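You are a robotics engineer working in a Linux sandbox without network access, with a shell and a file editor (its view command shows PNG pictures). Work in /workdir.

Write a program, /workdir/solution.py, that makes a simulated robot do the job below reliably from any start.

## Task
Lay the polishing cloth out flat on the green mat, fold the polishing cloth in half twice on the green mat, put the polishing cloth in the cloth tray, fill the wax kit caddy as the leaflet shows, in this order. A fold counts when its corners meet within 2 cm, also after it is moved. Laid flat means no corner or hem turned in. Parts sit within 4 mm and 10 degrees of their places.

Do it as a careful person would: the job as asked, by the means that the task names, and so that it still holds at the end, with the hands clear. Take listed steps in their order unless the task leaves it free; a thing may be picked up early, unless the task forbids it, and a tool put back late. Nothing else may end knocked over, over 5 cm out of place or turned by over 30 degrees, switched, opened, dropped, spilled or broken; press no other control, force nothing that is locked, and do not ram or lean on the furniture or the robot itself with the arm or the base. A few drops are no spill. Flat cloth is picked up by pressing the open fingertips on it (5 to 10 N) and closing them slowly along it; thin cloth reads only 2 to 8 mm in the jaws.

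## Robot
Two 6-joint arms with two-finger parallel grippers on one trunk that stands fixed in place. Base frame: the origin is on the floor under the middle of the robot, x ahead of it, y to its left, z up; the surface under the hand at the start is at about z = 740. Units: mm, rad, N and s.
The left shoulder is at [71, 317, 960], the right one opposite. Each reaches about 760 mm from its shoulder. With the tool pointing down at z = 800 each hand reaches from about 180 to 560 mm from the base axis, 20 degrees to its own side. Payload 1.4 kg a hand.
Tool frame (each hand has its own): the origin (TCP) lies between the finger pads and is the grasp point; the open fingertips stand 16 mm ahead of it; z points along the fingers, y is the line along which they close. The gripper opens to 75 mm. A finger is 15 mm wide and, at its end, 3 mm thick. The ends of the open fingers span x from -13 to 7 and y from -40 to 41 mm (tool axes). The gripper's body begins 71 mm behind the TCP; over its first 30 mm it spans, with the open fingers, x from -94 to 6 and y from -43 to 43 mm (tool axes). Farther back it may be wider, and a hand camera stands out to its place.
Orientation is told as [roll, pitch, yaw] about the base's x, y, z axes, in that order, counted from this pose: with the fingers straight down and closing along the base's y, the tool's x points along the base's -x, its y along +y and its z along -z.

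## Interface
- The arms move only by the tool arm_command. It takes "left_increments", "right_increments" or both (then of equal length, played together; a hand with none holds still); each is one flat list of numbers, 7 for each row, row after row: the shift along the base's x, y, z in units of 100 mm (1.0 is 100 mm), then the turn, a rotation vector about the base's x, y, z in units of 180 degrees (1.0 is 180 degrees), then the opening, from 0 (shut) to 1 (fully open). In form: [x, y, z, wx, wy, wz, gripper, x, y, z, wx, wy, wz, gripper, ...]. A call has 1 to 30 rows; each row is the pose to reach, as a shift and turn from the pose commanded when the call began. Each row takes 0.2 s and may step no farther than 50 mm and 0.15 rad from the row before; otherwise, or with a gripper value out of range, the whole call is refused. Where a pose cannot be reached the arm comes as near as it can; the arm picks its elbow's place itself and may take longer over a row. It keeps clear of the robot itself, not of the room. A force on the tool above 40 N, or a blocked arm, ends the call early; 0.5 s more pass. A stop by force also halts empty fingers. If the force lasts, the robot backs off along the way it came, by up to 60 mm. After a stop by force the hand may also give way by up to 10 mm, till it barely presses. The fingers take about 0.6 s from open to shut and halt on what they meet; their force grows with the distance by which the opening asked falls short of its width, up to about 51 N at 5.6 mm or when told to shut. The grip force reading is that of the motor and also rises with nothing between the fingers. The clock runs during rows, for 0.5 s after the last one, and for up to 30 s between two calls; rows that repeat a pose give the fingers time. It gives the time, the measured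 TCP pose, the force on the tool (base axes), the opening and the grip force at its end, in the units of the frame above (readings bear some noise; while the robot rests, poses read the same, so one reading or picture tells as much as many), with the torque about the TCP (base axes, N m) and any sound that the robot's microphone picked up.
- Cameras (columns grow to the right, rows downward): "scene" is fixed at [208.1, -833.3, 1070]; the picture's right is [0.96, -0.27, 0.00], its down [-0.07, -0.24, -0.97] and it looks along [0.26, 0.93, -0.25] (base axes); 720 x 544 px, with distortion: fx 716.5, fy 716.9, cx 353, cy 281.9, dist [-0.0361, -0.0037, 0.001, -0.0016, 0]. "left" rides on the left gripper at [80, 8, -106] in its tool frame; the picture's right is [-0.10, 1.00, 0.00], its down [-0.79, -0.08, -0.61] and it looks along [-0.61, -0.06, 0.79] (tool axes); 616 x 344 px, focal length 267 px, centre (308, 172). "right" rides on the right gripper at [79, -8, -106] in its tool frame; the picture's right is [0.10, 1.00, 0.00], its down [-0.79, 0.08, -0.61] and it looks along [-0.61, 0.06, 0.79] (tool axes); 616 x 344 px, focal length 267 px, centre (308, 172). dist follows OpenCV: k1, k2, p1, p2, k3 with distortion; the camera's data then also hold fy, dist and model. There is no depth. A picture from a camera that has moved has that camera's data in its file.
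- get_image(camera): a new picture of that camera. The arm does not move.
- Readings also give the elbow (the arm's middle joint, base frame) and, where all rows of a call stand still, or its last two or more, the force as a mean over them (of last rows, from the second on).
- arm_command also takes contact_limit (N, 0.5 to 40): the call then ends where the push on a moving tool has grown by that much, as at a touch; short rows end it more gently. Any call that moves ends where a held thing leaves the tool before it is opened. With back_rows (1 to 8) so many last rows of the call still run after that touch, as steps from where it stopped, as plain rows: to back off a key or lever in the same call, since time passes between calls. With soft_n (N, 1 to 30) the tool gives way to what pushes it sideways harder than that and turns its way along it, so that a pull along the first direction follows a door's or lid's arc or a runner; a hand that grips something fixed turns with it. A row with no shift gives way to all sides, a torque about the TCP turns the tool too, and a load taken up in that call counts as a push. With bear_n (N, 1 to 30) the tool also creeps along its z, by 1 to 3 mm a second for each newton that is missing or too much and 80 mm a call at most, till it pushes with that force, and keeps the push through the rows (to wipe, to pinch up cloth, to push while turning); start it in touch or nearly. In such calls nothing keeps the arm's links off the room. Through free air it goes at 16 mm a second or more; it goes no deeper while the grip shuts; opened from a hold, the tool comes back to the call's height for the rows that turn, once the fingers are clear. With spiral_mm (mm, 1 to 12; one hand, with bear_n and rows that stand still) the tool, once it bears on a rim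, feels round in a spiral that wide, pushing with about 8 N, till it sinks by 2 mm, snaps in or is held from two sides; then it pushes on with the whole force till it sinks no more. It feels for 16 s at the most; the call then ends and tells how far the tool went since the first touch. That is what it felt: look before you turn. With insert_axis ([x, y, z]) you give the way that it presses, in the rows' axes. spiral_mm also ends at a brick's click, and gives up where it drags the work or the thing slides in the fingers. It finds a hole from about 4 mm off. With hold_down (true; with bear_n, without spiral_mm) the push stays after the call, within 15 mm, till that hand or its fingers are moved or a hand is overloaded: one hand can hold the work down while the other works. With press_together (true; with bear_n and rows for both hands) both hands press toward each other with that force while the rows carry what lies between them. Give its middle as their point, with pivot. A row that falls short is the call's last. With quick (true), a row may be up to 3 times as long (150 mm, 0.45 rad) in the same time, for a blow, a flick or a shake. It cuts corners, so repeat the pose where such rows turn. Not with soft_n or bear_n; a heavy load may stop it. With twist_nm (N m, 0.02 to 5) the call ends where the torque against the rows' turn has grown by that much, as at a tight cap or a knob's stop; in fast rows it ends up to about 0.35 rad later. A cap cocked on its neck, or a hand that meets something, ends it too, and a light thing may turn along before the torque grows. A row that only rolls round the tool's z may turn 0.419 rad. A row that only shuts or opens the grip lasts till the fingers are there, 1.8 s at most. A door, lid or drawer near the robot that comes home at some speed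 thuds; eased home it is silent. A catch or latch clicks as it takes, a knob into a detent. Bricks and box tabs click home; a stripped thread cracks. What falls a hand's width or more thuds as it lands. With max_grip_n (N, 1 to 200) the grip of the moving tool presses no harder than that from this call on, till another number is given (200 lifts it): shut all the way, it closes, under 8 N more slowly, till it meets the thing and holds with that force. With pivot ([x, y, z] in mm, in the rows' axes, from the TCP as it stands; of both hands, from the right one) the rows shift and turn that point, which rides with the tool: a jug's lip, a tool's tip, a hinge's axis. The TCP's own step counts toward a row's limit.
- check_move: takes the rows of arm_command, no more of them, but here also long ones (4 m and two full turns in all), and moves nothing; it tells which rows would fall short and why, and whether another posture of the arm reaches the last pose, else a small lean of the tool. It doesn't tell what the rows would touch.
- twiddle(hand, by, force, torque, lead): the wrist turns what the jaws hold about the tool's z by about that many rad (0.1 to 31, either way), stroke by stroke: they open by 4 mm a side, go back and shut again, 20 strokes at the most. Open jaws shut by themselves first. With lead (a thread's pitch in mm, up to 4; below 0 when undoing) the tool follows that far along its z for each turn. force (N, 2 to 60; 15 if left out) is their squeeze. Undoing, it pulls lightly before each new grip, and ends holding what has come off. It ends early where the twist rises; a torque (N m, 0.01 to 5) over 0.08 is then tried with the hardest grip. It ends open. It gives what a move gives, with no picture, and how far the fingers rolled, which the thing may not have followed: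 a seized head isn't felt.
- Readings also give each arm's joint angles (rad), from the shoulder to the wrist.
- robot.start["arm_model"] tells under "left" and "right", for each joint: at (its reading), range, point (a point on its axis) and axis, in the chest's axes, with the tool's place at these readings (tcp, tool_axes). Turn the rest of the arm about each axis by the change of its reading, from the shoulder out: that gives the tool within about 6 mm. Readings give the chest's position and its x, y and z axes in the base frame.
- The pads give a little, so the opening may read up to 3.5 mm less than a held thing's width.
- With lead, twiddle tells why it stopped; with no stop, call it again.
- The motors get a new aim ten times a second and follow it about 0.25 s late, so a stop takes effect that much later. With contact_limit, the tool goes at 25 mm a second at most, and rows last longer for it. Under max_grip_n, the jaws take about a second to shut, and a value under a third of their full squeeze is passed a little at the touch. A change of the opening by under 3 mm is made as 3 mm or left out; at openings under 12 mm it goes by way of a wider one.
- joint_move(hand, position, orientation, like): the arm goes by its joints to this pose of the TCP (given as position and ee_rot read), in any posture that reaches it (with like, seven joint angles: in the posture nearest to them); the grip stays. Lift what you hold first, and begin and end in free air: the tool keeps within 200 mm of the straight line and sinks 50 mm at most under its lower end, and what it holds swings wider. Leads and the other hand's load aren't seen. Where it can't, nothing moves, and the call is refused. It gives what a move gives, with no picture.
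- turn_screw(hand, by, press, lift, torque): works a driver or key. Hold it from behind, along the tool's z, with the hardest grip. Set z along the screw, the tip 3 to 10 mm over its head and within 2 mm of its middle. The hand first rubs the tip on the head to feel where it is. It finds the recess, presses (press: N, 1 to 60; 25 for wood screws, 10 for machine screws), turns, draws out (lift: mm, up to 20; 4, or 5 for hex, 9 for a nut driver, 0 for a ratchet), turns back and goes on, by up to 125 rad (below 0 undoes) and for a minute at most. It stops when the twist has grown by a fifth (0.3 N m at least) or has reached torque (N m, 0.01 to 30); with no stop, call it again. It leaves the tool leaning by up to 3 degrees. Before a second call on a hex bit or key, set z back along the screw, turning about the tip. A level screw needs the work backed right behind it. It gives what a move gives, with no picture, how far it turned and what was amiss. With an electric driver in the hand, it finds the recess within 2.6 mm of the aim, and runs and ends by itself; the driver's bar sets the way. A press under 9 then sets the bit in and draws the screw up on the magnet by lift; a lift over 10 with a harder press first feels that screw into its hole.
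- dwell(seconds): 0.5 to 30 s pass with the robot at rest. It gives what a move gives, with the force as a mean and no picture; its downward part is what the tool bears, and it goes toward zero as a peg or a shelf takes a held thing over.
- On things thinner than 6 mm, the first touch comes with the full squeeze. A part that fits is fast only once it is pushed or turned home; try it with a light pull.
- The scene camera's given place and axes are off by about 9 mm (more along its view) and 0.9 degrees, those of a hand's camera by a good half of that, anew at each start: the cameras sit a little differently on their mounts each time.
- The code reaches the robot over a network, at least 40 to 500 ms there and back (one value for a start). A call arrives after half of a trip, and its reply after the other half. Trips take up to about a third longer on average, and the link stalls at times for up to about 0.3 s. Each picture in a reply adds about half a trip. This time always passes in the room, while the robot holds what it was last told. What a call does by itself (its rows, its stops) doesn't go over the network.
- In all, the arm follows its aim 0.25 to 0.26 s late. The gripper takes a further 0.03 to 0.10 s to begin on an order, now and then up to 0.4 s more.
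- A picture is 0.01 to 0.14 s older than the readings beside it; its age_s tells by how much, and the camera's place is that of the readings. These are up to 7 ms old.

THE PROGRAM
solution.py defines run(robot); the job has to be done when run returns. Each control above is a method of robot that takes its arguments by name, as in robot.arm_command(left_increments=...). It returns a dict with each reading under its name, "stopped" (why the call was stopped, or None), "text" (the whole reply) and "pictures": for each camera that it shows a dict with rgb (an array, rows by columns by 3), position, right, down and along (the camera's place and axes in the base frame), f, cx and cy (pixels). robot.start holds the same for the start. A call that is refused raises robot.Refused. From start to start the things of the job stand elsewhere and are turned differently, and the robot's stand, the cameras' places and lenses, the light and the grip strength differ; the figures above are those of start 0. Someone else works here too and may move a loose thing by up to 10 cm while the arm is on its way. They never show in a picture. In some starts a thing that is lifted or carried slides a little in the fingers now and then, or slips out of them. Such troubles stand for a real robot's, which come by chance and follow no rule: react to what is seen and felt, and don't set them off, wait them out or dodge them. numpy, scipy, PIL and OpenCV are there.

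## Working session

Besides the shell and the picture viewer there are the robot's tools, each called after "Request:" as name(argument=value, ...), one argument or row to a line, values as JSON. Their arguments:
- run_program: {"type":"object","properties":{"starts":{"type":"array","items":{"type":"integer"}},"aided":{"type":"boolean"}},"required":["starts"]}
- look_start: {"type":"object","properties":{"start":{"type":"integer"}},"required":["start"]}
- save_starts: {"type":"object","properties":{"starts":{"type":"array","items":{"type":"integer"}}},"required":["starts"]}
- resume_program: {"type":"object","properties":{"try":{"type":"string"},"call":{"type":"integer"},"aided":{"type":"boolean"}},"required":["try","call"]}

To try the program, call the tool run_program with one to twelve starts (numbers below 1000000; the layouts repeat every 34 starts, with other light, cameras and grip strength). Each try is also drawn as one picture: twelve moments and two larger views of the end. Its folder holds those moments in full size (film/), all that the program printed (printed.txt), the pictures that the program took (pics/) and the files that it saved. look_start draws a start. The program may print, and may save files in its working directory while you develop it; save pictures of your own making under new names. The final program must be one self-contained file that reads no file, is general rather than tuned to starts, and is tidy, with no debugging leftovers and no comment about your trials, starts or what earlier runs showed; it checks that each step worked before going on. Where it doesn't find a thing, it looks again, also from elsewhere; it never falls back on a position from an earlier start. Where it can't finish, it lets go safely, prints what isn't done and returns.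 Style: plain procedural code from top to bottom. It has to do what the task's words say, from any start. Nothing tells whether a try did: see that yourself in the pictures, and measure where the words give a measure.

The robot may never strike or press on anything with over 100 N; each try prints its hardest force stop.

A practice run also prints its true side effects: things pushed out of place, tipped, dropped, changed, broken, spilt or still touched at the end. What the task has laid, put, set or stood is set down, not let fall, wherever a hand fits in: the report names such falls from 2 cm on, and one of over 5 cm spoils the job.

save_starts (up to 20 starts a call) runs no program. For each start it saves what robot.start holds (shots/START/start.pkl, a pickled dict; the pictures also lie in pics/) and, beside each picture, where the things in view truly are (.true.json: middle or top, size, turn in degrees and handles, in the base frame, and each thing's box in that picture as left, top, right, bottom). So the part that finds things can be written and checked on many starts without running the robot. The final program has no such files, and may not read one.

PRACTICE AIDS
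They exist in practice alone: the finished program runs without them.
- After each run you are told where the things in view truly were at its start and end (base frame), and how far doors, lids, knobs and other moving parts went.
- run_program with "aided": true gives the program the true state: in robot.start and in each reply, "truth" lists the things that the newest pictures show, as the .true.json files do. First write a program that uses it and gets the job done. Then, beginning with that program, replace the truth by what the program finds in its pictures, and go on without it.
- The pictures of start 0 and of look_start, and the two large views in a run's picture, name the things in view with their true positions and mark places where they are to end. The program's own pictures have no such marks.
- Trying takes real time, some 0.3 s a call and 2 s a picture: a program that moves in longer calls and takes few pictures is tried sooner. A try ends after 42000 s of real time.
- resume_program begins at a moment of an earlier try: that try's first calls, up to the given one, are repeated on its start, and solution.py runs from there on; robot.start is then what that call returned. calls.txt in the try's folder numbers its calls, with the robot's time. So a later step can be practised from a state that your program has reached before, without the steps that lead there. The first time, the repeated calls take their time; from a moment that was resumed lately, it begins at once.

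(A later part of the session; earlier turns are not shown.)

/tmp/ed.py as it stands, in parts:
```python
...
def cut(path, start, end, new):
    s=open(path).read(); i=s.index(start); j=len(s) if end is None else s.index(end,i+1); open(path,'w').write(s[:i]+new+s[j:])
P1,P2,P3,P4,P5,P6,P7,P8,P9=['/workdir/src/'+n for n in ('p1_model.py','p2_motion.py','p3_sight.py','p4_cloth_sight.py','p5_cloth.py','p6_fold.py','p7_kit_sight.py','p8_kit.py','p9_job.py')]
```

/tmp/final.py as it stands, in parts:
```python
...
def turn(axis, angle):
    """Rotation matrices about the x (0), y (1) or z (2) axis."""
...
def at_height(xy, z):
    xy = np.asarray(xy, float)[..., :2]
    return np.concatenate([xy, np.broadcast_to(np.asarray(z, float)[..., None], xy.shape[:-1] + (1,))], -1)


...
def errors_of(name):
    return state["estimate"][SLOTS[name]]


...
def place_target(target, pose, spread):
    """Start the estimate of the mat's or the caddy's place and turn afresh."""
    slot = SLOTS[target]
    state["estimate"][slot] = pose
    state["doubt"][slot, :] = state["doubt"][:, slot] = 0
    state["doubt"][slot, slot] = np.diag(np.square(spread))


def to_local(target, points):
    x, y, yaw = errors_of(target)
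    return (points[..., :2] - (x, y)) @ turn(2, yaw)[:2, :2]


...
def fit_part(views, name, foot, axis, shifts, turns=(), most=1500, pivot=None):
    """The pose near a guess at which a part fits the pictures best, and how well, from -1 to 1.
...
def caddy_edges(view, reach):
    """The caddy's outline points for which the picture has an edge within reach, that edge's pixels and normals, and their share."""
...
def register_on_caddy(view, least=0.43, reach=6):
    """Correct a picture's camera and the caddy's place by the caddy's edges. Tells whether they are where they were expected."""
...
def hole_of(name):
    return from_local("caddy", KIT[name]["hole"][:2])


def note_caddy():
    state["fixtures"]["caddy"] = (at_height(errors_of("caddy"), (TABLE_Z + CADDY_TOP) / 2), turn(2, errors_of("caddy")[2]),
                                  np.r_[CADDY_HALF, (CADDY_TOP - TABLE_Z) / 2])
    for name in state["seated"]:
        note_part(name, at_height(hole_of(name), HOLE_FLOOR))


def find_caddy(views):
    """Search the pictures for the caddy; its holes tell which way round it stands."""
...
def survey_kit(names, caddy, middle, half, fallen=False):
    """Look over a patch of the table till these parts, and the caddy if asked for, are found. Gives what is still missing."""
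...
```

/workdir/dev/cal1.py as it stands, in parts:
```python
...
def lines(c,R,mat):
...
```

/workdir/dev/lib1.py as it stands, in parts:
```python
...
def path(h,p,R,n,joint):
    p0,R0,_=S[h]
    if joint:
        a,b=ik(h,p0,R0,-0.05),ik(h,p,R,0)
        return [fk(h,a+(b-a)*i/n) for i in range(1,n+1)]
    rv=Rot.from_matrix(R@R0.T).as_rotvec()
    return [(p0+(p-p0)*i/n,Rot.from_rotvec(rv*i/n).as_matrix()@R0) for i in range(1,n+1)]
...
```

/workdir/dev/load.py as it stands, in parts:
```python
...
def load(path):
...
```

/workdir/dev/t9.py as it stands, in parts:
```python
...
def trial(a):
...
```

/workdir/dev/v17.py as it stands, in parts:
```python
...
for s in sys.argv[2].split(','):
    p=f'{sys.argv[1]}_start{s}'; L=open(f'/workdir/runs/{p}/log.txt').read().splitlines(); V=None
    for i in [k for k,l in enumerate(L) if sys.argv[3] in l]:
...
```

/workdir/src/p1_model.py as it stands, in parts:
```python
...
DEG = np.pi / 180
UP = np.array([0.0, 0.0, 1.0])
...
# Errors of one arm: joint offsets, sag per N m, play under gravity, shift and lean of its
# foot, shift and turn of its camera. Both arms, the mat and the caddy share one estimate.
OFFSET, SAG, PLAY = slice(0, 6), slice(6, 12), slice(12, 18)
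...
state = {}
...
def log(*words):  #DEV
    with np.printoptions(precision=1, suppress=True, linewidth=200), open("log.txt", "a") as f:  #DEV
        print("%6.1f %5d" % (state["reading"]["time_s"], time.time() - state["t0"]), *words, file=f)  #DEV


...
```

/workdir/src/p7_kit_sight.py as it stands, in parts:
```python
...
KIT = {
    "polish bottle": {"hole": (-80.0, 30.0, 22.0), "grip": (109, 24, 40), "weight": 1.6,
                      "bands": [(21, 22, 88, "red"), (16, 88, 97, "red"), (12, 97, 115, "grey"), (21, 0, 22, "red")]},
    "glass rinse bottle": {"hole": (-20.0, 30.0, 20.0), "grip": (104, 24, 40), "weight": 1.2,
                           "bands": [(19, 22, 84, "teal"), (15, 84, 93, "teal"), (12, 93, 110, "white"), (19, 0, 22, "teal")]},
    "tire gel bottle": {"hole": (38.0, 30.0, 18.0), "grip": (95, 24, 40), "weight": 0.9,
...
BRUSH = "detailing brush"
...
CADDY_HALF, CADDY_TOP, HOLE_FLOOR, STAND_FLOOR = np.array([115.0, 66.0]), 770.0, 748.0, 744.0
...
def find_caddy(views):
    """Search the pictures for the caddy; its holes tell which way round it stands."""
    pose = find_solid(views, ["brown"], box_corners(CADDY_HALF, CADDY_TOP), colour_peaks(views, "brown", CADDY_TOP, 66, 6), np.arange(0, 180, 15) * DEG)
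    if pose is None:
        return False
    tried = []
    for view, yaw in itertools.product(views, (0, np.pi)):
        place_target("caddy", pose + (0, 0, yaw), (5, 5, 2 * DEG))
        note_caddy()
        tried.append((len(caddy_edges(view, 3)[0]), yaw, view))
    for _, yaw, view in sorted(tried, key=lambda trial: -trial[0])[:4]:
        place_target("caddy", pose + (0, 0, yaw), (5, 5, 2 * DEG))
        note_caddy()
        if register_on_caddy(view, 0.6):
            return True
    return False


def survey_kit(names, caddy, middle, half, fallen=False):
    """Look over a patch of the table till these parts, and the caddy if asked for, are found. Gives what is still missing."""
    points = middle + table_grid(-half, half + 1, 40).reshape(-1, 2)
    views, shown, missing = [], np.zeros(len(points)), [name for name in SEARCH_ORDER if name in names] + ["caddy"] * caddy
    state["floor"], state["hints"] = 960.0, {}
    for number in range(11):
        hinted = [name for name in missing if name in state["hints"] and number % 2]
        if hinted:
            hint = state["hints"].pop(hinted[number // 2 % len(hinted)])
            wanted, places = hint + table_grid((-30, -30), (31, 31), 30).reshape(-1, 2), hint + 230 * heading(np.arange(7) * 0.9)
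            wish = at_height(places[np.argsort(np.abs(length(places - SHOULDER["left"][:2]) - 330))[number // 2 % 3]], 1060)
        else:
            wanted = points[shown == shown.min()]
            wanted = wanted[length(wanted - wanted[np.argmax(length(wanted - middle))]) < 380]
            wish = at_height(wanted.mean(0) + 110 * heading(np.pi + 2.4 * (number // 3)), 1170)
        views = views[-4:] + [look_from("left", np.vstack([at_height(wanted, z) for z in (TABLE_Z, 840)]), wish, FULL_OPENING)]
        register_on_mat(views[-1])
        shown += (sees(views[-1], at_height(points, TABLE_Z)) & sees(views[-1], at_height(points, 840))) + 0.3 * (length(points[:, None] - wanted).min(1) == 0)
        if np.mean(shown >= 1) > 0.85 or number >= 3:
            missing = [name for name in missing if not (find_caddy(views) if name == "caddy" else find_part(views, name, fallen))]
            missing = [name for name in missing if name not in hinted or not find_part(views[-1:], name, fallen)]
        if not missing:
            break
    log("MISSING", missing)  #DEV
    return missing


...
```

```bash
cd /workdir/dev; cat > t31.py <<'EOF'
# brush offset measurement: free height against fixed height, against the truth in the log
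from load import *
import re,ast
S.log=lambda *a:None
rows=[]
for run in sorted(glob.glob('/workdir/runs/03[67]_start*')):
    name=os.path.basename(run); lines=open(run+'/log.txt').read().split('\n')
    if not any('SEATED detailing' in l for l in lines): continue
    try: V=load(name)
    except Exception as e: print(name,e); continue
    pics=[]
    for l in lines:
        m=re.search(r"picture (\d+) left MB \d+ (\('BRUSH.*\))?",l)
        if m: pics.append([int(m.group(1)),ast.literal_eval(m.group(2)) if m.group(2) else None,False])
        if 'caddy share' in l and pics: pics[-1][2]=True
        if 'SEATED detailing' in l:
            good=[p for p in pics if p[2]][-2:]; t=[p[1] for p in pics if p[1]][-1]
            if t[4]>2 or t[2][0]>749: continue
            vs=[V[p[0]-1] for p in good]
            state['seated']=list(KIT)[:4] if not any('SEATED car' in k for k in lines[:lines.index(l)]) else list(KIT)
            for n in KIT:
                if n not in state['seated']: state['parts'].pop(n,None)
            ok=find_caddy(vs) ; ok=[register_on_caddy(v) for v in vs]
            if not all(ok): print(name,'no reg'); continue
            floor=at_height(hole_of(BRUSH),HOLE_FLOOR); out=[]
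            for sh in (np.diag([1.5,1.5,6.0]),np.diag([2.5,2.5,0.3])):
                foot,_,match=fit_part(vs,BRUSH,floor,UP,sh); out.append(to_local('caddy',foot)-KIT[BRUSH]['hole'][:2]-t[1])
            R=turn(2,errors_of('caddy')[2])[:2,:2]
            print(name,'true',t[1],'err free',out[0],'fixed',out[1],'base',R@out[1],'yaw %.0f'%(errors_of('caddy')[2]/DEG)); rows.append(out)
print(np.sqrt((np.array(rows)**2).mean(0)),np.array(rows).mean(0))
EOF
timeout 500 python3 t31.py 2>&1 | tail -40
```

```text
036_start116 true [2.7, 0.7] err free [ 0.1 -1. ] fixed [ 0.5 -1.1] base [-0.7  1. ] yaw 190
036_start116 true [2.7, 0.7] err free [-0.3 -0.8] fixed [-0.2 -0.8] base [0.  0.8] yaw 190
036_start122 no reg
036_start122 true [-3.0, -2.9] err free [9.1 0.6] fixed [-3.1  4.4] base [4.2 3.3] yaw 272
036_start122 true [2.2, 3.9] err free [ 0.9 -9.9] fixed [-5.4 -1.7] base [-1.9  5.3] yaw 272
036_start68 no reg
036_start71 true [2.1, -4.1] err free [-3.  -0.8] fixed [ 15.7 -11. ] base [12.7 14.4] yaw 84
036_start71 no reg
036_start71 no reg
036_start71 no reg
036_start79 no reg
036_start79 no reg
036_start79 true [-1.2, 3.2] err free [1.  0.1] fixed [ 0.9 -0.4] base [-0.2  0.9] yaw 125
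036_start79 no reg
036_start79 no reg
036_start79 no reg
036_start79 true [-0.7, 0.5] err free [1.  1.2] fixed [ 0.7 -0.5] base [0.1 0.8] yaw 125
036_start87 no reg
036_start87 no reg
036_start96 no reg
036_start96 true [3.3, -0.3] err free [-1.3 -4.9] fixed [-7.8  0.1] base [-0.4  7.8] yaw 273
036_start96 true [1.2, -2.2] err free [2.4 0.7] fixed [-4.6  1.8] base [1.5 4.7] yaw 273
036_start97 no reg
036_start97 no reg
036_start97 no reg
037_start1 true [-1.1, -2.3] err free [-0.7  0.1] fixed [-0.8  0.3] base [0.4 0.7] yaw 265
037_start15 no reg
037_start18 true [-2.7, -1.2] err free [-0.2  0.3] fixed [-0.2  0.3] base [-0.1  0.4] yaw 341
037_start22 true [0.2, -0.5] err free [ 0.5 -1.6] fixed [ 0.4 -1.2] base [-1.1 -0.5] yaw 277
037_start26 true [1.4, 0.4] err free [ 0.1 -0.1] fixed [0.7 0. ] base [-0.7  0.1] yaw 171
037_start28 true [1.3, -0.2] err free [ 0.  -0.7] fixed [ 0.2 -0.7] base [-0.7 -0.2] yaw 274
037_start32 true [-1.0, -0.5] err free [4.  0.1] fixed [2.1 0.6] base [-2. -1.] yaw 192
037_start32 no reg
037_start32 no reg
037_start32 no reg
037_start6 no reg
037_start6 no reg
[[2.2 2.3]
 [3.8 2.4]] [[ 0.6 -0.9]
 [ 0.  -0.5]]
```

```bash
cd /workdir; cat > /tmp/e1.py <<'EOF'
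exec(open('/tmp/ed.py').read())
cut(P7,'''    tried = []
    for view, yaw in itertools.product(views, (0, np.pi)):''','''def survey_kit(''','''    tried, kept, known = [], (state["estimate"].copy(), state["doubt"].copy()), "caddy" in state["fixtures"]
    for view, yaw in itertools.product(views, (0, np.pi)):
        place_target("caddy", pose + (0, 0, yaw), (5, 5, 2 * DEG))
        note_caddy()
        tried.append((len(caddy_edges(view, 3)[0]), yaw, view))
    for _, yaw, view in sorted(tried, key=lambda trial: -trial[0])[:4]:
        place_target("caddy", pose + (0, 0, yaw), (5, 5, 2 * DEG))
        note_caddy()
        if register_on_caddy(view, 0.6):
            return True
    if known:
        state["estimate"], state["doubt"] = kept
        note_caddy()
    return False


''')
EOF
cat /tmp/ed.py; grep -n -E "rinse|STOP|stop|force|FAILED|CRASH|GIVEUP|waxing" runs/037_start11/log.txt | awk -F: '$1>600' | cut -c1-190 | head -60
```

```text
def sub(path, old, new, count=1):
    s=open(path).read(); assert old in s, (path, old[:70]); open(path,'w').write(s.replace(old,new,count))
def cut(path, start, end, new):
    s=open(path).read(); i=s.index(start); j=len(s) if end is None else s.index(end,i+1); open(path,'w').write(s[:i]+new+s[j:])
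P1,P2,P3,P4,P5,P6,P7,P8,P9=['/workdir/src/'+n for n in ('p1_model.py','p2_motion.py','p3_sight.py','p4_cloth_sight.py','p5_cloth.py','p6_fold.py','p7_kit_sight.py','p8_kit.py','p9_job.py')]
701: 781.5  4815    part glass rinse bottle [(0.24, [44.0, 268.0], 740, 1.0), (0.23, [44.0, 268.0], 740, 1.0)]
705: 781.5  4815    part waxing pad [(0.88, [-5.0, 277.0], 740, 1.0)]
714: 786.4  4830    part glass rinse bottle [(-0.07, [52.0, 269.0], 740, 1.0)]
715: 786.4  4830    part glass rinse bottle [(0.0, [76.0, -192.0], 740, 1.0), (0.0, [-74.0, -140.0], 740, 1.0), (0.0, [145.0, 51.0], 740, 1.0)]
718: 786.4  4833    part glass rinse bottle [(-0.09, [47.0, 272.0], 740, 1.0)]
722: 790.2  4842    part glass rinse bottle [(-0.15, [42.0, 276.0], 740, 1.0)]
723: 790.2  4842    part glass rinse bottle [(0.03, [35.0, 260.0], 740, 1.0), (-0.07, [37.0, 268.0], 740, 1.0)]
727: 793.0  4851    part glass rinse bottle [(0.0, [84.0, -207.0], 740, 1.0), (-0.08, [43.0, 277.0], 740, 1.0), (-0.26, [-140.0, 312.0], 740, 1.0)]
731: 798.4  4866    part glass rinse bottle [(0.0, [-132.0, 300.0], 740, 1.0), (-0.13, [42.0, 276.0], 740, 1.0)]
732: 798.4  4866    part glass rinse bottle []
735: 805.9  4886    part glass rinse bottle [(0.0, [-132.0, 301.0], 740, 1.0), (-0.07, [43.0, 277.0], 740, 1.0)]
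738: 811.0  4901    part glass rinse bottle [(-0.1, [37.0, 276.0], 740, 1.0), (-0.18, [46.0, 289.0], 740, 1.0)]
739: 811.0  4901    part glass rinse bottle [(-0.21, [77.0, 262.0], 740, 1.0), (-0.34, [9.0, 264.0], 740, 1.0)]
742: 814.1  4910    part glass rinse bottle [(-0.19, [14.0, 268.0], 740, 1.0), (-0.21, [77.0, 262.0], 740, 1.0)]
743: 814.1  4910 MISSING ['glass rinse bottle']
753: 826.9  4943 GRIPPED polish bottle width 24.1 force 39.8 off [ 0.7 -1.3  0.9]
789: 852.6  5025    part glass rinse bottle [(0.75, [97.0, 275.0], 767, -0.08), (0.74, [100.0, 272.0], 757, 0.02), (0.68, [99.0, 272.0], 767, -0.08)]
791: 852.6  5025 GRIP glass rinse bottle cost inf None
792: 852.6  5026 GRIP glass rinse bottle cost inf None
793: 852.6  5026 TAKEN glass rinse bottle False
794: 852.6  5026 FAILED glass rinse bottle stopped in row 19 (left hand): the force on the tool passed its limit at 40 N (the readings are from after the stop); the commanded pose is now the
801: 858.3  5041    part glass rinse bottle [(0.81, [98.0, 272.0], 772, -0.13), (0.73, [100.0, 271.0], 753, 0.05), (0.68, [100.0, 271.0], 757, 0.02)]
803: 858.3  5041 GRIP glass rinse bottle cost inf None
804: 858.3  5042 GRIP glass rinse bottle cost inf None
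805: 858.3  5042 TAKEN glass rinse bottle False
806: 858.3  5042 FAILED glass rinse bottle None 74.9
813: 863.4  5056    part glass rinse bottle [(0.69, [97.0, 272.0], 768, -0.09), (0.68, [100.0, 273.0], 754, 0.04), (0.67, [103.0, 272.0], 744, 0.14)]
815: 863.4  5056 GRIP glass rinse bottle cost inf None
816: 863.4  5056 GRIP glass rinse bottle cost inf None
817: 863.4  5056 TAKEN glass rinse bottle False
818: 863.4  5056 FAILED glass rinse bottle None 74.9
824: 869.5  5073    part glass rinse bottle [(0.78, [111.0, 276.0], 721, 0.36), (0.66, [112.0, 274.0], 723, 0.34), (0.65, [102.0, 274.0], 755, 0.04)]
826: 869.5  5073 GRIP glass rinse bottle cost inf None
827: 869.5  5073 GRIP glass rinse bottle cost 52.3 ('tilt', -35, 'clear', -2)
830: 876.2  5091 SEEN glass rinse bottle match 0.00 shift [-1.9 10.7 -0.1]
831: 876.2  5091 TAKEN glass rinse bottle False
832: 876.2  5091 FAILED glass rinse bottle None 46.2
838: 883.8  5113    part glass rinse bottle [(0.74, [102.0, 273.0], 749, 0.09), (0.71, [105.0, 275.0], 736, 0.21), (0.56, [9.0, 274.0], 760, -0.02)]
840: 883.8  5113 GRIP glass rinse bottle cost inf None
841: 883.8  5113 GRIP glass rinse bottle cost inf None
842: 883.8  5113 TAKEN glass rinse bottle False
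843: 883.8  5113 FAILED glass rinse bottle None 74.9
850: 890.1  5131    part glass rinse bottle [(0.78, [95.0, 275.0], 773, -0.14), (0.78, [99.0, 273.0], 757, 0.02), (0.77, [93.0, 278.0], 785, -0.26)]
852: 890.1  5131 GRIP glass rinse bottle cost inf None
853: 890.1  5132 GRIP glass rinse bottle cost inf None
854: 890.1  5132 TAKEN glass rinse bottle False
855: 890.1  5132 FAILED glass rinse bottle None 74.9
862: 896.0  5149    part glass rinse bottle [(0.67, [109.0, 272.0], 732, 0.25), (0.67, [101.0, 273.0], 757, 0.01), (0.64, [98.0, 270.0], 766, -0.07)]
864: 896.0  5149 GRIP glass rinse bottle cost inf None
865: 896.0  5149 GRIP glass rinse bottle cost 135.0 ('tilt', -28, 'clear', -6)
868: 901.6  5165 SEEN glass rinse bottle match 0.00 shift [ 3.1  4.1 -0.4]
869: 901.6  5165 TAKEN glass rinse bottle False
870: 901.6  5165 FAILED glass rinse bottle None 45.5
877: 906.8  5181    part glass rinse bottle [(0.8, [95.0, 270.0], 769, -0.1), (0.78, [101.0, 272.0], 749, 0.1), (0.68, [102.0, 271.0], 757, 0.01)]
879: 906.8  5181 GRIP glass rinse bottle cost inf None
880: 906.8  5181 GRIP glass rinse bottle cost inf None
881: 906.8  5181 TAKEN glass rinse bottle False
882: 906.8  5181 FAILED glass rinse bottle None 74.6
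883: 906.8  5181 CRASH Traceback (most recent call last):
892:<run_path>.GiveUp: the glass rinse bottle is not in the caddy
```

```bash
cd /workdir; python3 /tmp/e1.py; grep -n -E "stopped|F \[.*[3-9][0-9]\.[0-9]" runs/037_start11/log.txt | cut -c1-200 | head; grep -n -E "part |DONE|FLAT|FOLDED|STOWED|ACT " runs/037_start11/log.txt | awk -F: '$1<700' | cut -c1-150
```

```text
4:   4.1     8   right 14 rows to [ 239.7 -467.4 1052.4] off [-1.6 -0.2 -0.4] F [3.2, -2.9, 3.8] w 74.9  
5:   6.2    12   left 7 rows to [ 164.4  174.7 1057.9] off [-0.3 -0.6  0.5] F [2.5, 0.3, 3.8] w 74.9  
8:   9.8    19   left 12 rows to [ 336.7  267.8 1045.8] off [-1.1 -1.  -1.3] F [-0.7, 1.8, -1.6] w 74.9  
11:  14.7    28   left 19 rows to [282.1  15.3 968.1] off [0.7 1.1 0.6] F [-4.8, 4.6, -2.2] w 74.9  
14:  17.3    35   left 8 rows to [236.9 204.3 961.8] off [-0.1 -0.9 -1.1] F [3.2, -0.6, 1.5] w 74.9  
18:  21.6    44   right 16 rows to [ 218.2   72.8 1033.2] off [-0.4 -2.5  1.5] F [-2.5, -2.6, -2.5] w 74.9  
21:  25.8    55   right 16 rows to [ 322.3  -36.1 1041.4] off [-0.3 -0.4  2.2] F [1.6, 3.1, 3.3] w 74.9  
24:  30.6    62   right 19 rows to [291. 105. 947.] off [-1.6 -0.2  2.6] F [1.3, -0.5, -0.1] w 74.9  
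27:  33.0    69   right 7 rows to [228.   20.8 995.3] off [-0.8  0.4 -1.5] F [3.7, 4.4, 1.7] w 74.9  
33:  38.3    82   right 12 rows to [ 395.4 -272.9 1069.6] off [ 0.  -1.1 -2.7] F [-3.3, 2.8, -3.7] w 74.9  
47:  51.7   116    part polish bottle [(0.74, [-105.0, 349.0], 740, 1.0), (0.0, [-24.0, -4.0], 740, 1.0)]
48:  51.7   116    part glass rinse bottle [(0.85, [96.0, 271.0], 740, 1.0)]
49:  51.7   116    part detailing brush [(0.66, [232.0, 212.0], 744, 1.0)]
50:  51.7   116    part car wax tin [(0.88, [-135.0, 265.0], 740, 1.0), (0.0, [-11.0, 70.0], 740, 1.0), (-0.18, [-57.0, 482.0], 740, 1.0)]
51:  51.7   116    part tire gel bottle [(0.72, [-67.0, 487.0], 740, 1.0), (0.0, [-132.0, 255.0], 740, 1.0)]
52:  51.7   116    part waxing pad [(0.57, [7.0, 277.0], 740, 1.0)]
53:  51.7   117    part buffing pad [(0.76, [-36.0, 411.0], 740, 1.0)]
60:  51.7   133 ACT strip 1.3519174335192032
67:  65.0   161 ACT open False
68:  65.0   162 ACT take left [-117.9  -24.6]
96: 118.5   575 ACT take left [-120.3  -72.4]
121: 160.3   832 ACT take right [ -34.2 -161. ]
138: 179.4   987 ACT take right [ -38.2 -159.5]
163: 205.3  1202 DONE open_up False
174: 214.4  1229 ACT open True
218: 269.8  1502 ACT take right [-104.1  -67.2]
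240: 297.3  1690 DONE open_up False
251: 306.3  1714 ACT open False
252: 306.3  1715 ACT take left [ 26.1 175.6]
277: 343.4  2008 ACT take right [  -7.3 -207. ]
309: 378.7  2294 ACT take left [-63.6  24.2]
328: 402.0  2460 ACT take right [-75.1 -78.2]
357: 434.8  2717 ACT take left [-100.8   59.8]
398: 472.7  3034 DONE open_up True
412: 485.4  3067 ACT brush [array([-116.4,  147. ]), array([-119.8, -171. ])] {'left': array([-23.9,   8.4]), 'right': array([-38.3,  -4.9])} [(-75, 0
435: 505.6  3168 DONE pull_taut True
449: 518.4  3201 ACT brush [array([-118.6,  147.8]), array([-143.4, -169.2])] {'left': array([-22.3,   9.3]), 'right': array([-18.6,  -5.2])} [(-75, 0
473: 538.8  3287 DONE pull_taut True
488: 551.4  3318 FLAT
489: 551.4  3318 ACT fold 0.3656961308286051 [ -9.3 -27.1] -140.78335581813977
525: 581.4  3520 DONE fold_lengthwise True
535: 592.6  3548 FOLDED 364.9 x 154.5 share 0.501
536: 592.6  3549 ACT fold2 left 1.02081282382226 [('l', 0, 40, -32), ('r', 0, 40, 36), ('f', 0, 40, 4)]
599: 648.7  3938 ACT arch -3.25 25.5
609: 658.9  4016 ACT span 121.3074873156586
610: 658.9  4019 ACT lay2 0.7040641044625418 [ 25.1 -60.1] -45.91141709282866
629: 683.9  4268 DONE fold_crosswise True
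639: 695.9  4303 FOLDED 191.8 x 158.2 share 0.264
644: 699.8  4313 ACT even 20.0 50.0 0.5591869562148848 -56.41130930862147
671: 744.8  4617 ACT stow 31 -101.79315995839865
680: 757.3  4746 DONE stow True
689: 766.3  4773 FOLDED 185.0 x 154.0 share 0.254
690: 766.3  4773 STOWED
```

```bash
cd /workdir; cat src/p2_motion.py
```

```text
# ---------------------------------------------------------------- clearance

def hand_points(opening):
    """Points on the fingers, the gripper's body and the camera's stick, in the tool frame."""
    points = []
    for z, back, thick in FINGER_PROFILE:
        for x, side in itertools.product(np.linspace(6, back, 2 + int(6 - back) // 22), (-1, 1)):
            points += [(x, side * opening / 2, z), (x, side * (opening / 2 + thick * (1 - (6 - x) / 170)), z)]
    points += itertools.product((-94, -69, -44, -19, 6), (-47, -24, 0, 24, 47), (-71, -98))
    points += [(x, 0, -112) for x in (20, 40, 60)]
    points += itertools.product((70, 100), (-19, 0, 19), (-96, -126))
    return np.array(points, float)


def arm_balls(hand, q):
    """Centres and radii of balls that cover the wrist and the two long links."""
    places, _, position, axes = chain(hand, q + errors_of(hand)[OFFSET])
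    shoulder, elbow, knuckle, wrist = (places[..., k, :] for k in (1, 2, 3, 4))
    centres = [wrist + axes[..., 2] * 40, wrist, (wrist + knuckle) / 2, knuckle]
    centres += [elbow + (knuckle - elbow) * k / 4 for k in range(4)] + [(shoulder + elbow) / 2]
    return np.stack(centres, -2) + errors_of(hand)[SHIFT], np.array([36, 52, 52, 42, 45, 40, 40, 40, 45.0])


def box_distance(points, box):
    centre, axes, half = box
    beyond = np.abs((points - centre) @ axes) - half
    return length(np.maximum(beyond, 0)) + np.minimum(beyond.max(-1), 0)


def post_distance(out, up):
    """Distance from a cylinder for points that lie so far beyond its side and beyond its end."""
    return np.hypot(np.maximum(out, 0), np.maximum(up, 0)) + np.minimum(np.maximum(out, up), 0)


def wall_distance(points, box):
    """Distance from points to the thin wall of a box that is open at the top."""
    centre, axes, half = box
    return post_distance(np.abs(box_distance(points, (centre, axes, (half - 2) * (1, 1, 99)))) - 2, points[..., 2] - centre[2] - half[2])


def part_distance(points, name, foot, axis):
    height = (points - foot) @ axis
    out = length(points - foot - height[..., None] * axis)
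    return np.min([post_distance(out - radius, np.maximum(height - high, -height)) for radius, _, high, _ in KIT[name]["bands"]], 0)


def trunk_distance(points):
    """Distance from points, as the robot reads them, to the zone round its trunk that it will not enter."""
    chest = box_distance(points, (np.array([-20.0, 0, 875]), np.eye(3), np.array([150.0, 400, 45])))
    waist = box_distance(points, (np.array([0.0, 0, 760]), np.eye(3), np.array([155.0, 405, 95]))) - 13
    shoulders = post_distance(np.hypot(points[..., 0] - 60, np.abs(points[..., 1]) - 300) - 62, points[..., 2] - 995)
    return np.min([chest, waist, shoulders, length(points[..., :2] - (-40, 0)) - 60], 0)


def room_distance(points, ignore=()):
    """Distance from points to the nearest thing that stands on the table."""
    nearest = np.full(points.shape[:-1], 999.0)
    for name, box in state["fixtures"].items():
        if name not in ignore:
            nearest = np.minimum(nearest, wall_distance(points, box) if name == "tray" else box_distance(points, box))
    for name, part in state["parts"].items():
        if name not in ignore:
            wary = 4 * (name == BRUSH and name in state["seated"])
            nearest = np.minimum(nearest, part_distance(points, name, part["foot"], part["axis"]) - wary)
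    return nearest


def clearance(hand, q, opening, ignore=(), other=None):
    """Least gap between an arm at q and the room, the trunk or the other arm; the fingertips may touch the table."""
    model = hand_points(opening)
    points, read = (position[..., None, :] + model @ np.swapaxes(axes, -1, -2) for position, axes in (true_pose(hand, q), chain(hand, q)[2:]))
    centres, radii = (part[..., :8, :] if part.ndim > 1 else part[:8] for part in arm_balls(hand, q))
    gap = np.min([room_distance(points, ignore).min(-1), trunk_distance(read).min(-1), points[..., model[:, 2] < -30, 2].min(-1) - TABLE_Z,
                  (np.minimum(room_distance(centres, ignore), trunk_distance(centres)) - radii).min(-1)], 0)
    if "arm" not in ignore:
        other = state["goal"][OTHER[hand]] if other is None else other
        gap = np.minimum(gap, arms_gap(hand, q, other))
    return np.nan_to_num(gap, nan=-99.0)


def padded_balls(hand, q):
    """Centres and radii of balls that cover an arm and its hand, with the margin that the robot keeps by itself."""
    pairs = np.array([[0, 12, -2, 22], [-15, 18, -30, 30], [-48, 20, -56, 34], [-10, 20, -58, 32], [-72, 22, -85, 38], [-22, 22, -85, 38]], float)
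    hand_balls = np.vstack([pairs, pairs * (1, -1, 1, 1), [[45, 0, -112, 23], [86, 0, -112, 36]]])
    centres, radii = arm_balls(hand, q)
    position, axes = true_pose(hand, q)
    return (np.concatenate([centres, position[..., None, :] + hand_balls[:, :3] @ np.swapaxes(axes, -1, -2)], -2),
            np.r_[radii + (15, 19, 19, 22, 33, 22, 22, 22, 25), hand_balls[:, 3]])


def arms_gap(hand, q, other):
    """Least gap between this arm at q and the other one at its angles."""
    (mine, my_radii), (theirs, their_radii) = padded_balls(hand, q), padded_balls(OTHER[hand], other)
    squares = np.sum(mine ** 2, -1)[..., :, None] + np.sum(theirs ** 2, -1)[..., None, :] - 2 * mine @ np.swapaxes(theirs, -1, -2)
    return (np.sqrt(np.abs(squares)) - my_radii[:, None] - their_radii).min((-1, -2))


# ---------------------------------------------------------------- motion

def goal_pose(hand):
    return true_pose(hand, state["goal"][hand])


def straight(first, second, count):
    """Poses on the line from one pose to another, without the first."""
    share = np.arange(1, count + 1)[:, None] / count
    return first[0] + share * (second[0] - first[0]), spun(share * turn_between(first[1], second[1])) @ first[1]


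def line_rows(hand, start, position, axes, step):
    """Rows on a straight line, as far as the arm reaches."""
    first = true_pose(hand, start)
    count = max(length(position - first[0]) / step, length(turn_between(first[1], axes)) / min(0.12, step / 120))
    rows = motor_angles(hand, *straight(first, (position, axes), int(np.ceil(count + 1e-6))))
    reached = np.cumprod(~np.isnan(rows).any(1)) > 0
    return rows[reached] if reached.any() else start[None]


def joint_rows(hand, start, end, step):
    shares = np.linspace(0, 1, 41)
    effort = np.r_[0, np.cumsum(row_effort(hand, start + shares[:, None] * (end - start), step, 0.12) + 1e-9)]
    shares = np.interp(np.linspace(0, effort[-1], int(np.ceil(effort[-1])) + 1)[1:], effort, shares)
    return start + shares[:, None] * (end - start)


def play(paths, grips=None, rest=0, push=0.0, drags=None, **options):
    """Run rows of motor angles, for one hand or both. Tells whether all were carried out.

    The fingertips press down with push, and sideways with their hand's drag times as much.
    """
    grips, drags = grips or {}, drags or {}
    count = rest + max([len(rows) for rows in paths.values()] + [np.size(grip) for grip in grips.values()])
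    tracks, pieces = {}, np.ones(count, int)
    for hand in set(paths) | set(grips):
        rows, grip = np.reshape(paths.get(hand, state["goal"][hand]), (-1, 6)), np.atleast_1d(grips.get(hand, state["grip"][hand]))
        if np.isnan(rows).any():
            raise GiveUp("a pose is out of reach")
        aims = motor_aims(hand, prolonged(rows, count), np.outer(prolonged(np.atleast_1d(push), count), np.r_[drags.get(hand, (0, 0)), -1]))
        tracks[hand] = aims, prolonged(grip, count)
        fine = row_effort(hand, between(aims, np.arange(4 * count + 1) / 4), 46.0, 0.138).reshape(count, 4)
        pieces = np.maximum(pieces, np.ceil(4 * fine.max(1)).astype(int))
    marks = np.concatenate([row + np.arange(1, number + 1) / number for row, number in enumerate(pieces)])
    for begin in range(0, len(marks), 30):
        increments = {}
        for hand, (aims, grip) in tracks.items():
            chunk = marks[begin:begin + 30]
            increments[hand + "_increments"] = to_increments(hand, between(aims, chunk), grip[np.ceil(chunk - 1e-9).astype(int) - 1])
        try:
            reading = state["reading"] = state["robot"].arm_command(**increments, **options)
        except state["robot"].Refused:
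            reading = dict(state["reading"], stopped="refused")
        state.setdefault("calls", []).append(({hand: state["aim"][hand].copy() for hand in HANDS}, {k: v for k, v in reading.items() if k not in ("pictures", "text")}, options))  #DEV
        for hand in tracks:  #DEV
            log(" ", hand, len(increments[hand + "_increments"]) // 7, "rows to", goal_pose(hand)[0], "off", tool_pose(hand)[0] - goal_pose(hand)[0], "F", reading[hand + "_force"], "w", jaw_width(hand), reading["stopped"] or "", [(k, v) for k, v in reading.items() if not k.startswith(("left_", "right_", "chest", "time", "text", "pictures", "stopped", "truth", "left joints", "right joints", "stops so far"))] or "")  #DEV
        if reading["stopped"] or any("out of reach" in key for key in reading):
            log("  TEXT", reading["stopped"], [line for line in reading["text"].splitlines() if not line.startswith(("left_", "right_", "chest", "time", "left joints", "right joints"))])  #DEV
            state["stopped"] = str(reading["stopped"])
            for hand in HANDS:
                if "now the measured one" in state["stopped"]:
                    take_over(hand, read_angles(hand))
                elif hand in tracks:
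                    command_afresh(hand)
            return False
    return True


def take_over(hand, q):
    state["goal"][hand] = state["aim"][hand] = q
    state["sense"][hand], state["push"][hand] = np.zeros(6), np.zeros(3)


def command_afresh(hand):
    """After a call that ended early, command the pose at which the arm stands, or one a little higher."""
    reading, q = state["reading"], read_angles(hand)
    _, _, position, axes = chain(hand, q)
    for rise in (0.0, 10.0, 25.0):
        try:
            state["reading"] = state["robot"].joint_move(hand=hand, position=(position + rise * UP).tolist(),
                                                         orientation=reading[hand + "_ee_rot"], like=reading[hand + "_joint angles"])
        except state["robot"].Refused as e:
            log("  TEXT afresh", e)  #DEV
            continue
        q = solve_chain(hand, position + rise * UP, axes)
        break
    take_over(hand, read_angles(hand) if np.isnan(q).any() else q)


def between(rows, marks):
    return np.stack([np.interp(marks, np.arange(len(rows)), column) for column in rows.T], -1)


def prolonged(rows, count):
    return rows[np.minimum(np.arange(count), len(rows) - 1)]


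def row_effort(hand, rows, step, swing):
    """The steps from row to row, as shares of the longest allowed shift or turn."""
    _, _, positions, axes = chain(hand, rows)
    turns = Rotation.from_matrix(axes[1:] @ np.swapaxes(axes[:-1], 1, 2)).magnitude()
    return np.maximum(length(np.diff(positions, axis=0)) / step, turns / swing)


def motor_aims(hand, rows, pushes):
    """The aims for the motors, from the present one on: each joint is led by as much as friction, push and load hold it back."""
    aims, (weight, centre) = [state["aim"][hand]], state["load"].get(hand, (0.0, UP))
    for q, push in zip(rows, pushes):
        changed = np.any(q != state["goal"][hand]) or np.any(push != state["push"][hand])
        state["sense"][hand] = np.clip(state["sense"][hand] + (q - state["goal"][hand]) / 0.003, -1, 1)
        state["goal"][hand], state["push"][hand] = q, push
        lead = FRICTION_LAG * state["sense"][hand] + yielding(hand, q, push) + yielding(hand, q, weight * UP, centre)
        aims.append(q + lead if changed else aims[-1])
    return np.array(aims)


def to_increments(hand, aims, grips):
    _, _, origin, origin_axes = chain(hand, state["aim"][hand])
    _, _, positions, axes = chain(hand, aims)
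    state["aim"][hand], state["grip"][hand] = aims[-1], grips[-1]
    rows = np.c_[(positions - origin) / 100, turn_between(origin_axes, axes) / np.pi, np.clip(np.divide(grips, FULL_OPENING), 0, 1)]
    return rows.ravel().tolist()


def slide(hand, position, axes=None, step=25.0, grip=None, **options):
    """Move the tool on a straight line."""
    axes = goal_pose(hand)[1] if axes is None else axes
    rows = line_rows(hand, state["goal"][hand], np.asarray(position, float), axes, step)
    return play({hand: rows}, None if grip is None else {hand: grip}, **options)


def settle(hands, within=1.5, tries=2):
    """Push the joints that friction has left short of their goal."""
    for _ in range(tries):
        increments = {}
        for hand in hands:
            if length(tool_pose(hand)[0] - goal_pose(hand)[0]) > within:
                q, aim = read_angles(hand), state["aim"][hand]
                missing = state["goal"][hand] + GEAR_PLAY * read_sense(hand) - q
                way = np.sign(missing)
                pushed = q + missing + way * np.maximum(FRICTION_LAG * 0.8, way * (aim - q))
                pushed = np.where(np.abs(missing) > 0.1 * DEG, pushed, aim)
                pushed = state["goal"][hand] + np.clip(pushed - state["goal"][hand], -2 * DEG, 2 * DEG)
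                increments[hand + "_increments"] = to_increments(hand, pushed[None], [state["grip"][hand]])
        if not increments:
            return
        state["reading"] = state["robot"].arm_command(**increments)
        log("  settle", [tool_pose(hand)[0] - goal_pose(hand)[0] for hand in hands])  #DEV


def raised(hand, q, rise, retreat):
    """The posture that holds the tool higher and nearer, tilted outward as far as the wrist needs; or None."""
    position, axes = true_pose(hand, q)
    outward = np.array([np.cos(q[0]), np.sin(q[0]), 0.0])
    tilt, back = combinations(np.arange(0, 70, 6) * DEG, np.array([0.0, 25, 50, -25]))
    options = motor_angles(hand, position + rise * UP - (back[:, None] + retreat) * outward, spun(tilt[:, None] * np.cross(outward, UP)) @ axes)
    cost = np.where(slack(options) > 0.01, tilt + np.abs(back) / 60, np.inf)
    return options[np.argmin(cost)] if np.isfinite(cost.min()) else None


def route(hand, end, opening, ignore=(), step=42.0, load=None):
    """Rows to a posture that keep clear of the room: direct if possible, else over the top."""
    start = state["goal"][hand]

    def gaps(rows):
        gap = clearance(hand, rows, opening, ignore)
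        position, axes = true_pose(hand, rows)
        gap = np.minimum(gap, position[:, 2] - MAT_Z)
        if load is not None:
            points = position[:, None] + load @ np.swapaxes(axes, 1, 2)
            gap = np.minimum(gap, np.minimum(room_distance(points, ignore), points[..., 2] - TABLE_Z).min(-1))
        return gap

    first, last = gaps(np.array([start, end]))
    best, best_score = None, -np.inf
    for away, toward in sorted(itertools.product(((0, 0), (50, 0), (110, 0), (30, 65), (180, 0)), repeat=2), key=np.sum):
        stops = [start, raised(hand, start, *away) if any(away) else start, raised(hand, end, *toward) if any(toward) else end, end]
        if any(stop is None for stop in stops):
            continue
        legs = [(a, b) for a, b in zip(stops, stops[1:]) if a is not b]
        fine = np.vstack([joint_rows(hand, a, b, 14.0) for a, b in legs])
        way = np.cumsum(length(np.diff(true_pose(hand, np.vstack([start, fine]))[0], axis=0)))
        wanted = np.minimum(25, np.minimum(first - 2 + 0.2 * way, last - 2 + 0.2 * (way[-1] - way)))
        gap = gaps(fine)
        score = (gap - wanted).min()
        if score > best_score and gap.min() > min(first, last, 6) - 5:
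            best, best_score = legs, score
        if score >= 0:
            break
    if best_score < -15:
        return None
    return np.vstack([joint_rows(hand, a, b, step) for a, b in best])


def leaning(hand, position, axes):
    """Tilt, side tilt and spin of the tool, counted from the way that the arm reaches; the spin within the wrist's range."""
    rest = turn(2, -bearing(position - SHOULDER[hand])) @ axes @ TOOL_DOWN
    return np.stack([-np.arctan2(rest[..., 0, 2], rest[..., 2, 2]), -np.arcsin(rest[..., 1, 2]),
                     np.clip(np.arctan2(rest[..., 1, 0], rest[..., 1, 1]), -1.85, 1.85)], -1)


def tilted_postures(hand, positions, leanings, ignore=()):
    """For each position the postures with that leaning and any further tilt, and what each of them costs."""
    tilt, side, spin = leanings.T[..., None]
    options = motor_angles(hand, positions[:, None], tool_turn(bearing(positions - SHOULDER[hand])[:, None], tilt + EXTRA_TILTS, side, spin))
    usable = (slack(options) > 0) & (np.abs(tilt + EXTRA_TILTS) < 40 * DEG + (positions[:, 2:] - MAT_Z - 20) / 200)
    gap = np.zeros(usable.shape)
    gap[usable] = clearance(hand, options[usable], 10.0, ("arm", *ignore))
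    return options, np.where(gap > 0, EXTRA_TILTS ** 2 + (np.maximum(20 - gap, 0) / 10) ** 2, np.inf)


def carry_rows(hand, positions, axes, ignore=()):
    """Rows that take the TCP through the positions and end with these axes, tilted outward as far as the arm needs.

    A position that cannot be held is drawn toward the middle of the arm's range.
    """
    leanings = np.linspace(leaning(hand, *goal_pose(hand)), leaning(hand, positions[-1], axes), len(positions) + 1)[1:]
    options, cost = tilted_postures(hand, positions, leanings, ignore)
    for _ in range(20):
        beyond = ~np.isfinite(cost.min(1))
        if not beyond.any():
            break
        log("BEYOND", hand, positions[beyond].round().tolist())  #DEV
        easy = SHOULDER[hand] + at_height(380 * unit((positions - SHOULDER[hand])[:, :2]), -60)
        positions = positions + 8 * beyond[:, None] * unit(easy - positions)
        options[beyond], cost[beyond] = tilted_postures(hand, positions[beyond], leanings[beyond], ignore)
    else:
        raise GiveUp("the %s hand cannot carry the cloth that way" % hand)
    cost[-1] *= 20
    jump = 16 * (EXTRA_TILTS[:, None] - EXTRA_TILTS) ** 2
    total, came_from = 16 * EXTRA_TILTS ** 2 + cost[0], []
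    for row_cost in cost[1:]:
        came_from.append(np.argmin(total + jump, 1))
        total = np.min(total + jump, 1) + row_cost
    chosen = [int(np.argmin(total))]
    for links in came_from[::-1]:
        chosen.append(links[chosen[-1]])
    return options[np.arange(len(positions)), chosen[::-1]]


def parted(paths, ignore):
    """Both arms' rows with the tools leant so that the arms keep a gap; the TCPs go the same way."""
    poses = {hand: true_pose(hand, rows) for hand, rows in paths.items()}
    blend = np.maximum(1 - np.abs(np.linspace(0, 5, len(paths["left"]) + 1)[1:, None] - np.arange(1, 6)), 0)
    best, random = np.zeros((2, 5, 3)), np.random.default_rng(0)
    for spread in np.geomspace(0.25, 0.04, 30):
        trials = best + spread * random.normal(size=(24, 2, 5, 3)) * (random.random((24, 2, 5, 1)) < 0.35)
        trials[0] = best
        rows, cost = {}, 0.0
        for hand, lean in zip(HANDS, np.moveaxis(blend @ trials, 1, 0)):
            rows[hand] = motor_angles(hand, poses[hand][0], spun(lean.reshape(-1, 3)).reshape(lean.shape + (3,)) @ poses[hand][1])
            cost = cost + length(lean) ** 2 + 1000 * np.maximum(-slack(rows[hand]), 0)
            cost = cost + (np.maximum(12 - clearance(hand, rows[hand], 10.0, ("arm", *ignore)), 0) / 7) ** 2
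        cost = cost + (np.maximum(18 - arms_gap("left", rows["left"], rows["right"]), 0) / 7) ** 2
        chosen = np.argmin(np.nan_to_num(cost.sum(1), nan=np.inf))
        best = trials[chosen]
    return {hand: rows[hand][chosen] for hand in HANDS}


def carry(ways, step, axes=None, ignore=()):
    """Take one hand or both along their points, in step with each other, and on again if a slip ends the call."""
    ways = {hand: np.vstack([goal_pose(hand)[0], way]) for hand, way in ways.items()}
    legs = np.max([length(np.diff(way, axis=0)) for way in ways.values()], 0)
    along = np.r_[0, np.cumsum(legs + 1e-6)]
    marks = np.linspace(0, along[-1], int(np.ceil(along[-1] / step)) + 1)[1:]
    courses = {hand: (np.stack([np.interp(marks, along, column) for column in way.T], -1), axes[hand] if axes else goal_pose(hand)[1])
               for hand, way in ways.items()}
    paths = {hand: carry_rows(hand, *course, ignore) for hand, course in courses.items()}
    if len(paths) == 2 and arms_gap("left", paths["left"], paths["right"]).min() < 12:
        paths = parted(paths, ignore)
    if len(paths) == 2:  #DEV
        log("GAP", int(arms_gap("left", paths["left"], paths["right"]).min()))  #DEV
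    for _ in range(3):
        if play(paths):
            return True
        if "left the tool" not in state["stopped"]:
            break
        reached = np.argmin(sum(length(rows - state["goal"][hand]) for hand, rows in paths.items()))
        paths = {hand: rows[reached:] for hand, rows in paths.items()}
    return False


def within_reach(points, axes, way, most=240):
    """The least shift along a way after which each hand can hold its point, with a little to spare; or None."""
    for shift in sorted(np.arange(-most, most + 1, 10.0), key=abs):
        for hand, point in points.items():
            positions = point + np.outer([shift - 6, shift + 6], at_height(way, 0))
            if not np.isfinite(tilted_postures(hand, positions, leaning(hand, positions, axes[hand]))[1].min(1)).all():
                break
        else:
            return shift
    return None


def travel(hand, end, grip=None, ignore=(), step=42.0, load=None):
    """Go to a posture through free air. Tells whether the arm got there."""
    opening = state["grip"][hand] if grip is None else grip
    for _ in range(2):
        rows = route(hand, end, max(opening, jaw_width(hand)), ignore, step, load)
        if rows is not None and play({hand: rows}, {hand: opening}):
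            return True
        if OTHER[hand] not in state["holding"]:
            park(OTHER[hand])
    return False


def park(hand):
    """Fold an arm away, high up on its own side."""
    sign = 1 if hand == "left" else -1
    q = np.array([sign * 0.75, -0.15, 1.65, 1.35, 0.0, 0.0])
    if np.abs(state["goal"][hand] - q).max() > 0.05:
        rows = route(hand, q, jaw_width(hand))
        if rows is not None:
            play({hand: rows})
```

```bash
cd /workdir; grep -n -E "TEXT|BEYOND" runs/037_start*/log.txt | cut -c1-230 | sed 's/runs\/037_//' | awk '!/BEYOND/ || !(seen[substr($1,1,8) $2]++)' | head -50
```

```text
start11/log.txt:129: 173.8   938   TEXT stopped in row 3 (right hand): the held thing left the tool; the commanded pose is now the measured one ['stopped in row 3 (right hand): the held thing left the tool; the commanded 
start11/log.txt:156: 202.0  1179   TEXT stopped in row 19 (left hand): the force on the tool passed its limit at 40 N (the readings are from after the stop); the commanded pose is now the measured one ['stops so far: 1, t
start15/log.txt:250: 299.9  1700   TEXT None ["left hand out of reach, approached as far as the arm can: row 7 (row 7: the arm would meet the robot's body; short by 7.0 mm and 0.0 rad)"]
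start18/log.txt:317: 360.6  2058   TEXT stopped in row 3 (right hand): the held thing left the tool; the commanded pose is now the measured one ['stopped in row 3 (right hand): the held thing left the tool; the commanded 
start18/log.txt:412: 465.0  2582   TEXT stopped in row 3 (right hand): the held thing left the tool; the commanded pose is now the measured one ['stopped in row 3 (right hand): the held thing left the tool; the commanded 
start19/log.txt:131: 163.1   837   TEXT stopped in row 3 (right hand): the held thing left the tool; the commanded pose is now the measured one ['stopped in row 3 (right hand): the held thing left the tool; the commanded 
start19/log.txt:149: 182.3   985   TEXT stopped in row 3 (right hand): the held thing left the tool; the commanded pose is now the measured one ['stopped in row 3 (right hand): the held thing left the tool; the commanded 
start2/log.txt:129: 163.0   813   TEXT stopped in row 3 (right hand): the held thing left the tool; the commanded pose is now the measured one ['stopped in row 3 (right hand): the held thing left the tool; the commanded p
start2/log.txt:159: 193.9  1047   TEXT stopped in row 19 (left hand): the arm was blocked (forearm on something outside); the commanded pose is now the measured one ['the left forearm leant on something, up to 11 N', 'sto
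start2/log.txt:292: 373.9  2126   TEXT stopped in row 3 (left hand): the held thing left the tool; the commanded pose is now the measured one ['stops so far: 1', 'stopped in row 3 (left hand): the held thing left the tool
start2/log.txt:345: 434.0  2624   TEXT stopped in row 4 (right hand): the held thing left the tool; the commanded pose is now the measured one ['stops so far: 1', 'stopped in row 4 (right hand): the held thing left the to
start2/log.txt:501: 629.2  3891   TEXT None ['left hand out of reach, approached as far as the arm can: row 6 (row 6: the arm would meet the other arm; short by 7.0 mm and 0.035 rad)', 'stops so far: 1']
start2/log.txt:537: 660.8  4197   TEXT None ["left hand out of reach, approached as far as the arm can: row 2 (row 2: the arm would meet the robot's body; short by 10.0 mm and 0.0 rad)", 'stops so far: 1']
start20/log.txt:346: 465.8  2692   TEXT None ['right hand out of reach, approached as far as the arm can: row 3 (row 3: the arm would meet the other arm; short by 9.0 mm and 0.017 rad)']
start20/log.txt:348: 467.6  2703   TEXT None ['right hand out of reach, approached as far as the arm can: row 1 (row 1: the arm would meet the other arm; short by 7.0 mm and 0.017 rad)']
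start20/log.txt:803: 930.5  5824   TEXT stopped in row 11 (left hand): the held thing left the tool; the commanded pose is now the measured one ['stopped in row 11 (left hand): the held thing left the tool; the commanded 
start22/log.txt:322: 353.6  1999   TEXT stopped in row 3 (right hand): the held thing left the tool; the commanded pose is now the measured one ['stopped in row 3 (right hand): the held thing left the tool; the commanded 
start22/log.txt:665: 713.6  4361   TEXT stopped in row 11 (right hand): the held thing left the tool; the commanded pose is now the measured one ['stopped in row 11 (right hand): the held thing left the tool; the commande
start26/log.txt:193: 260.5  1644   TEXT None ["left hand out of reach, approached as far as the arm can: row 1 (row 1: the arm can't take that pose from this posture; short by 0.0 mm and 0.052 rad)"]
start26/log.txt:464: 591.1  4148   TEXT stopped in row 9 (right hand): the held thing left the tool; the commanded pose is now the measured one ['stopped in row 9 (right hand): the held thing left the tool; the commanded 
start6/log.txt:153: 197.8   913   TEXT stopped in row 3 (left hand): the held thing left the tool; the commanded pose is now the measured one ['stopped in row 3 (left hand): the held thing left the tool; the commanded pos
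start6/log.txt:526: 548.7  2789   TEXT stopped in row 3 (right hand): the held thing left the tool; the commanded pose is now the measured one ['stopped in row 3 (right hand): the held thing left the tool; the commanded p
start6/log.txt:575: 603.1  3075   TEXT stopped in row 3 (right hand): the held thing left the tool; the commanded pose is now the measured one ['stopped in row 3 (right hand): the held thing left the tool; the commanded p
```

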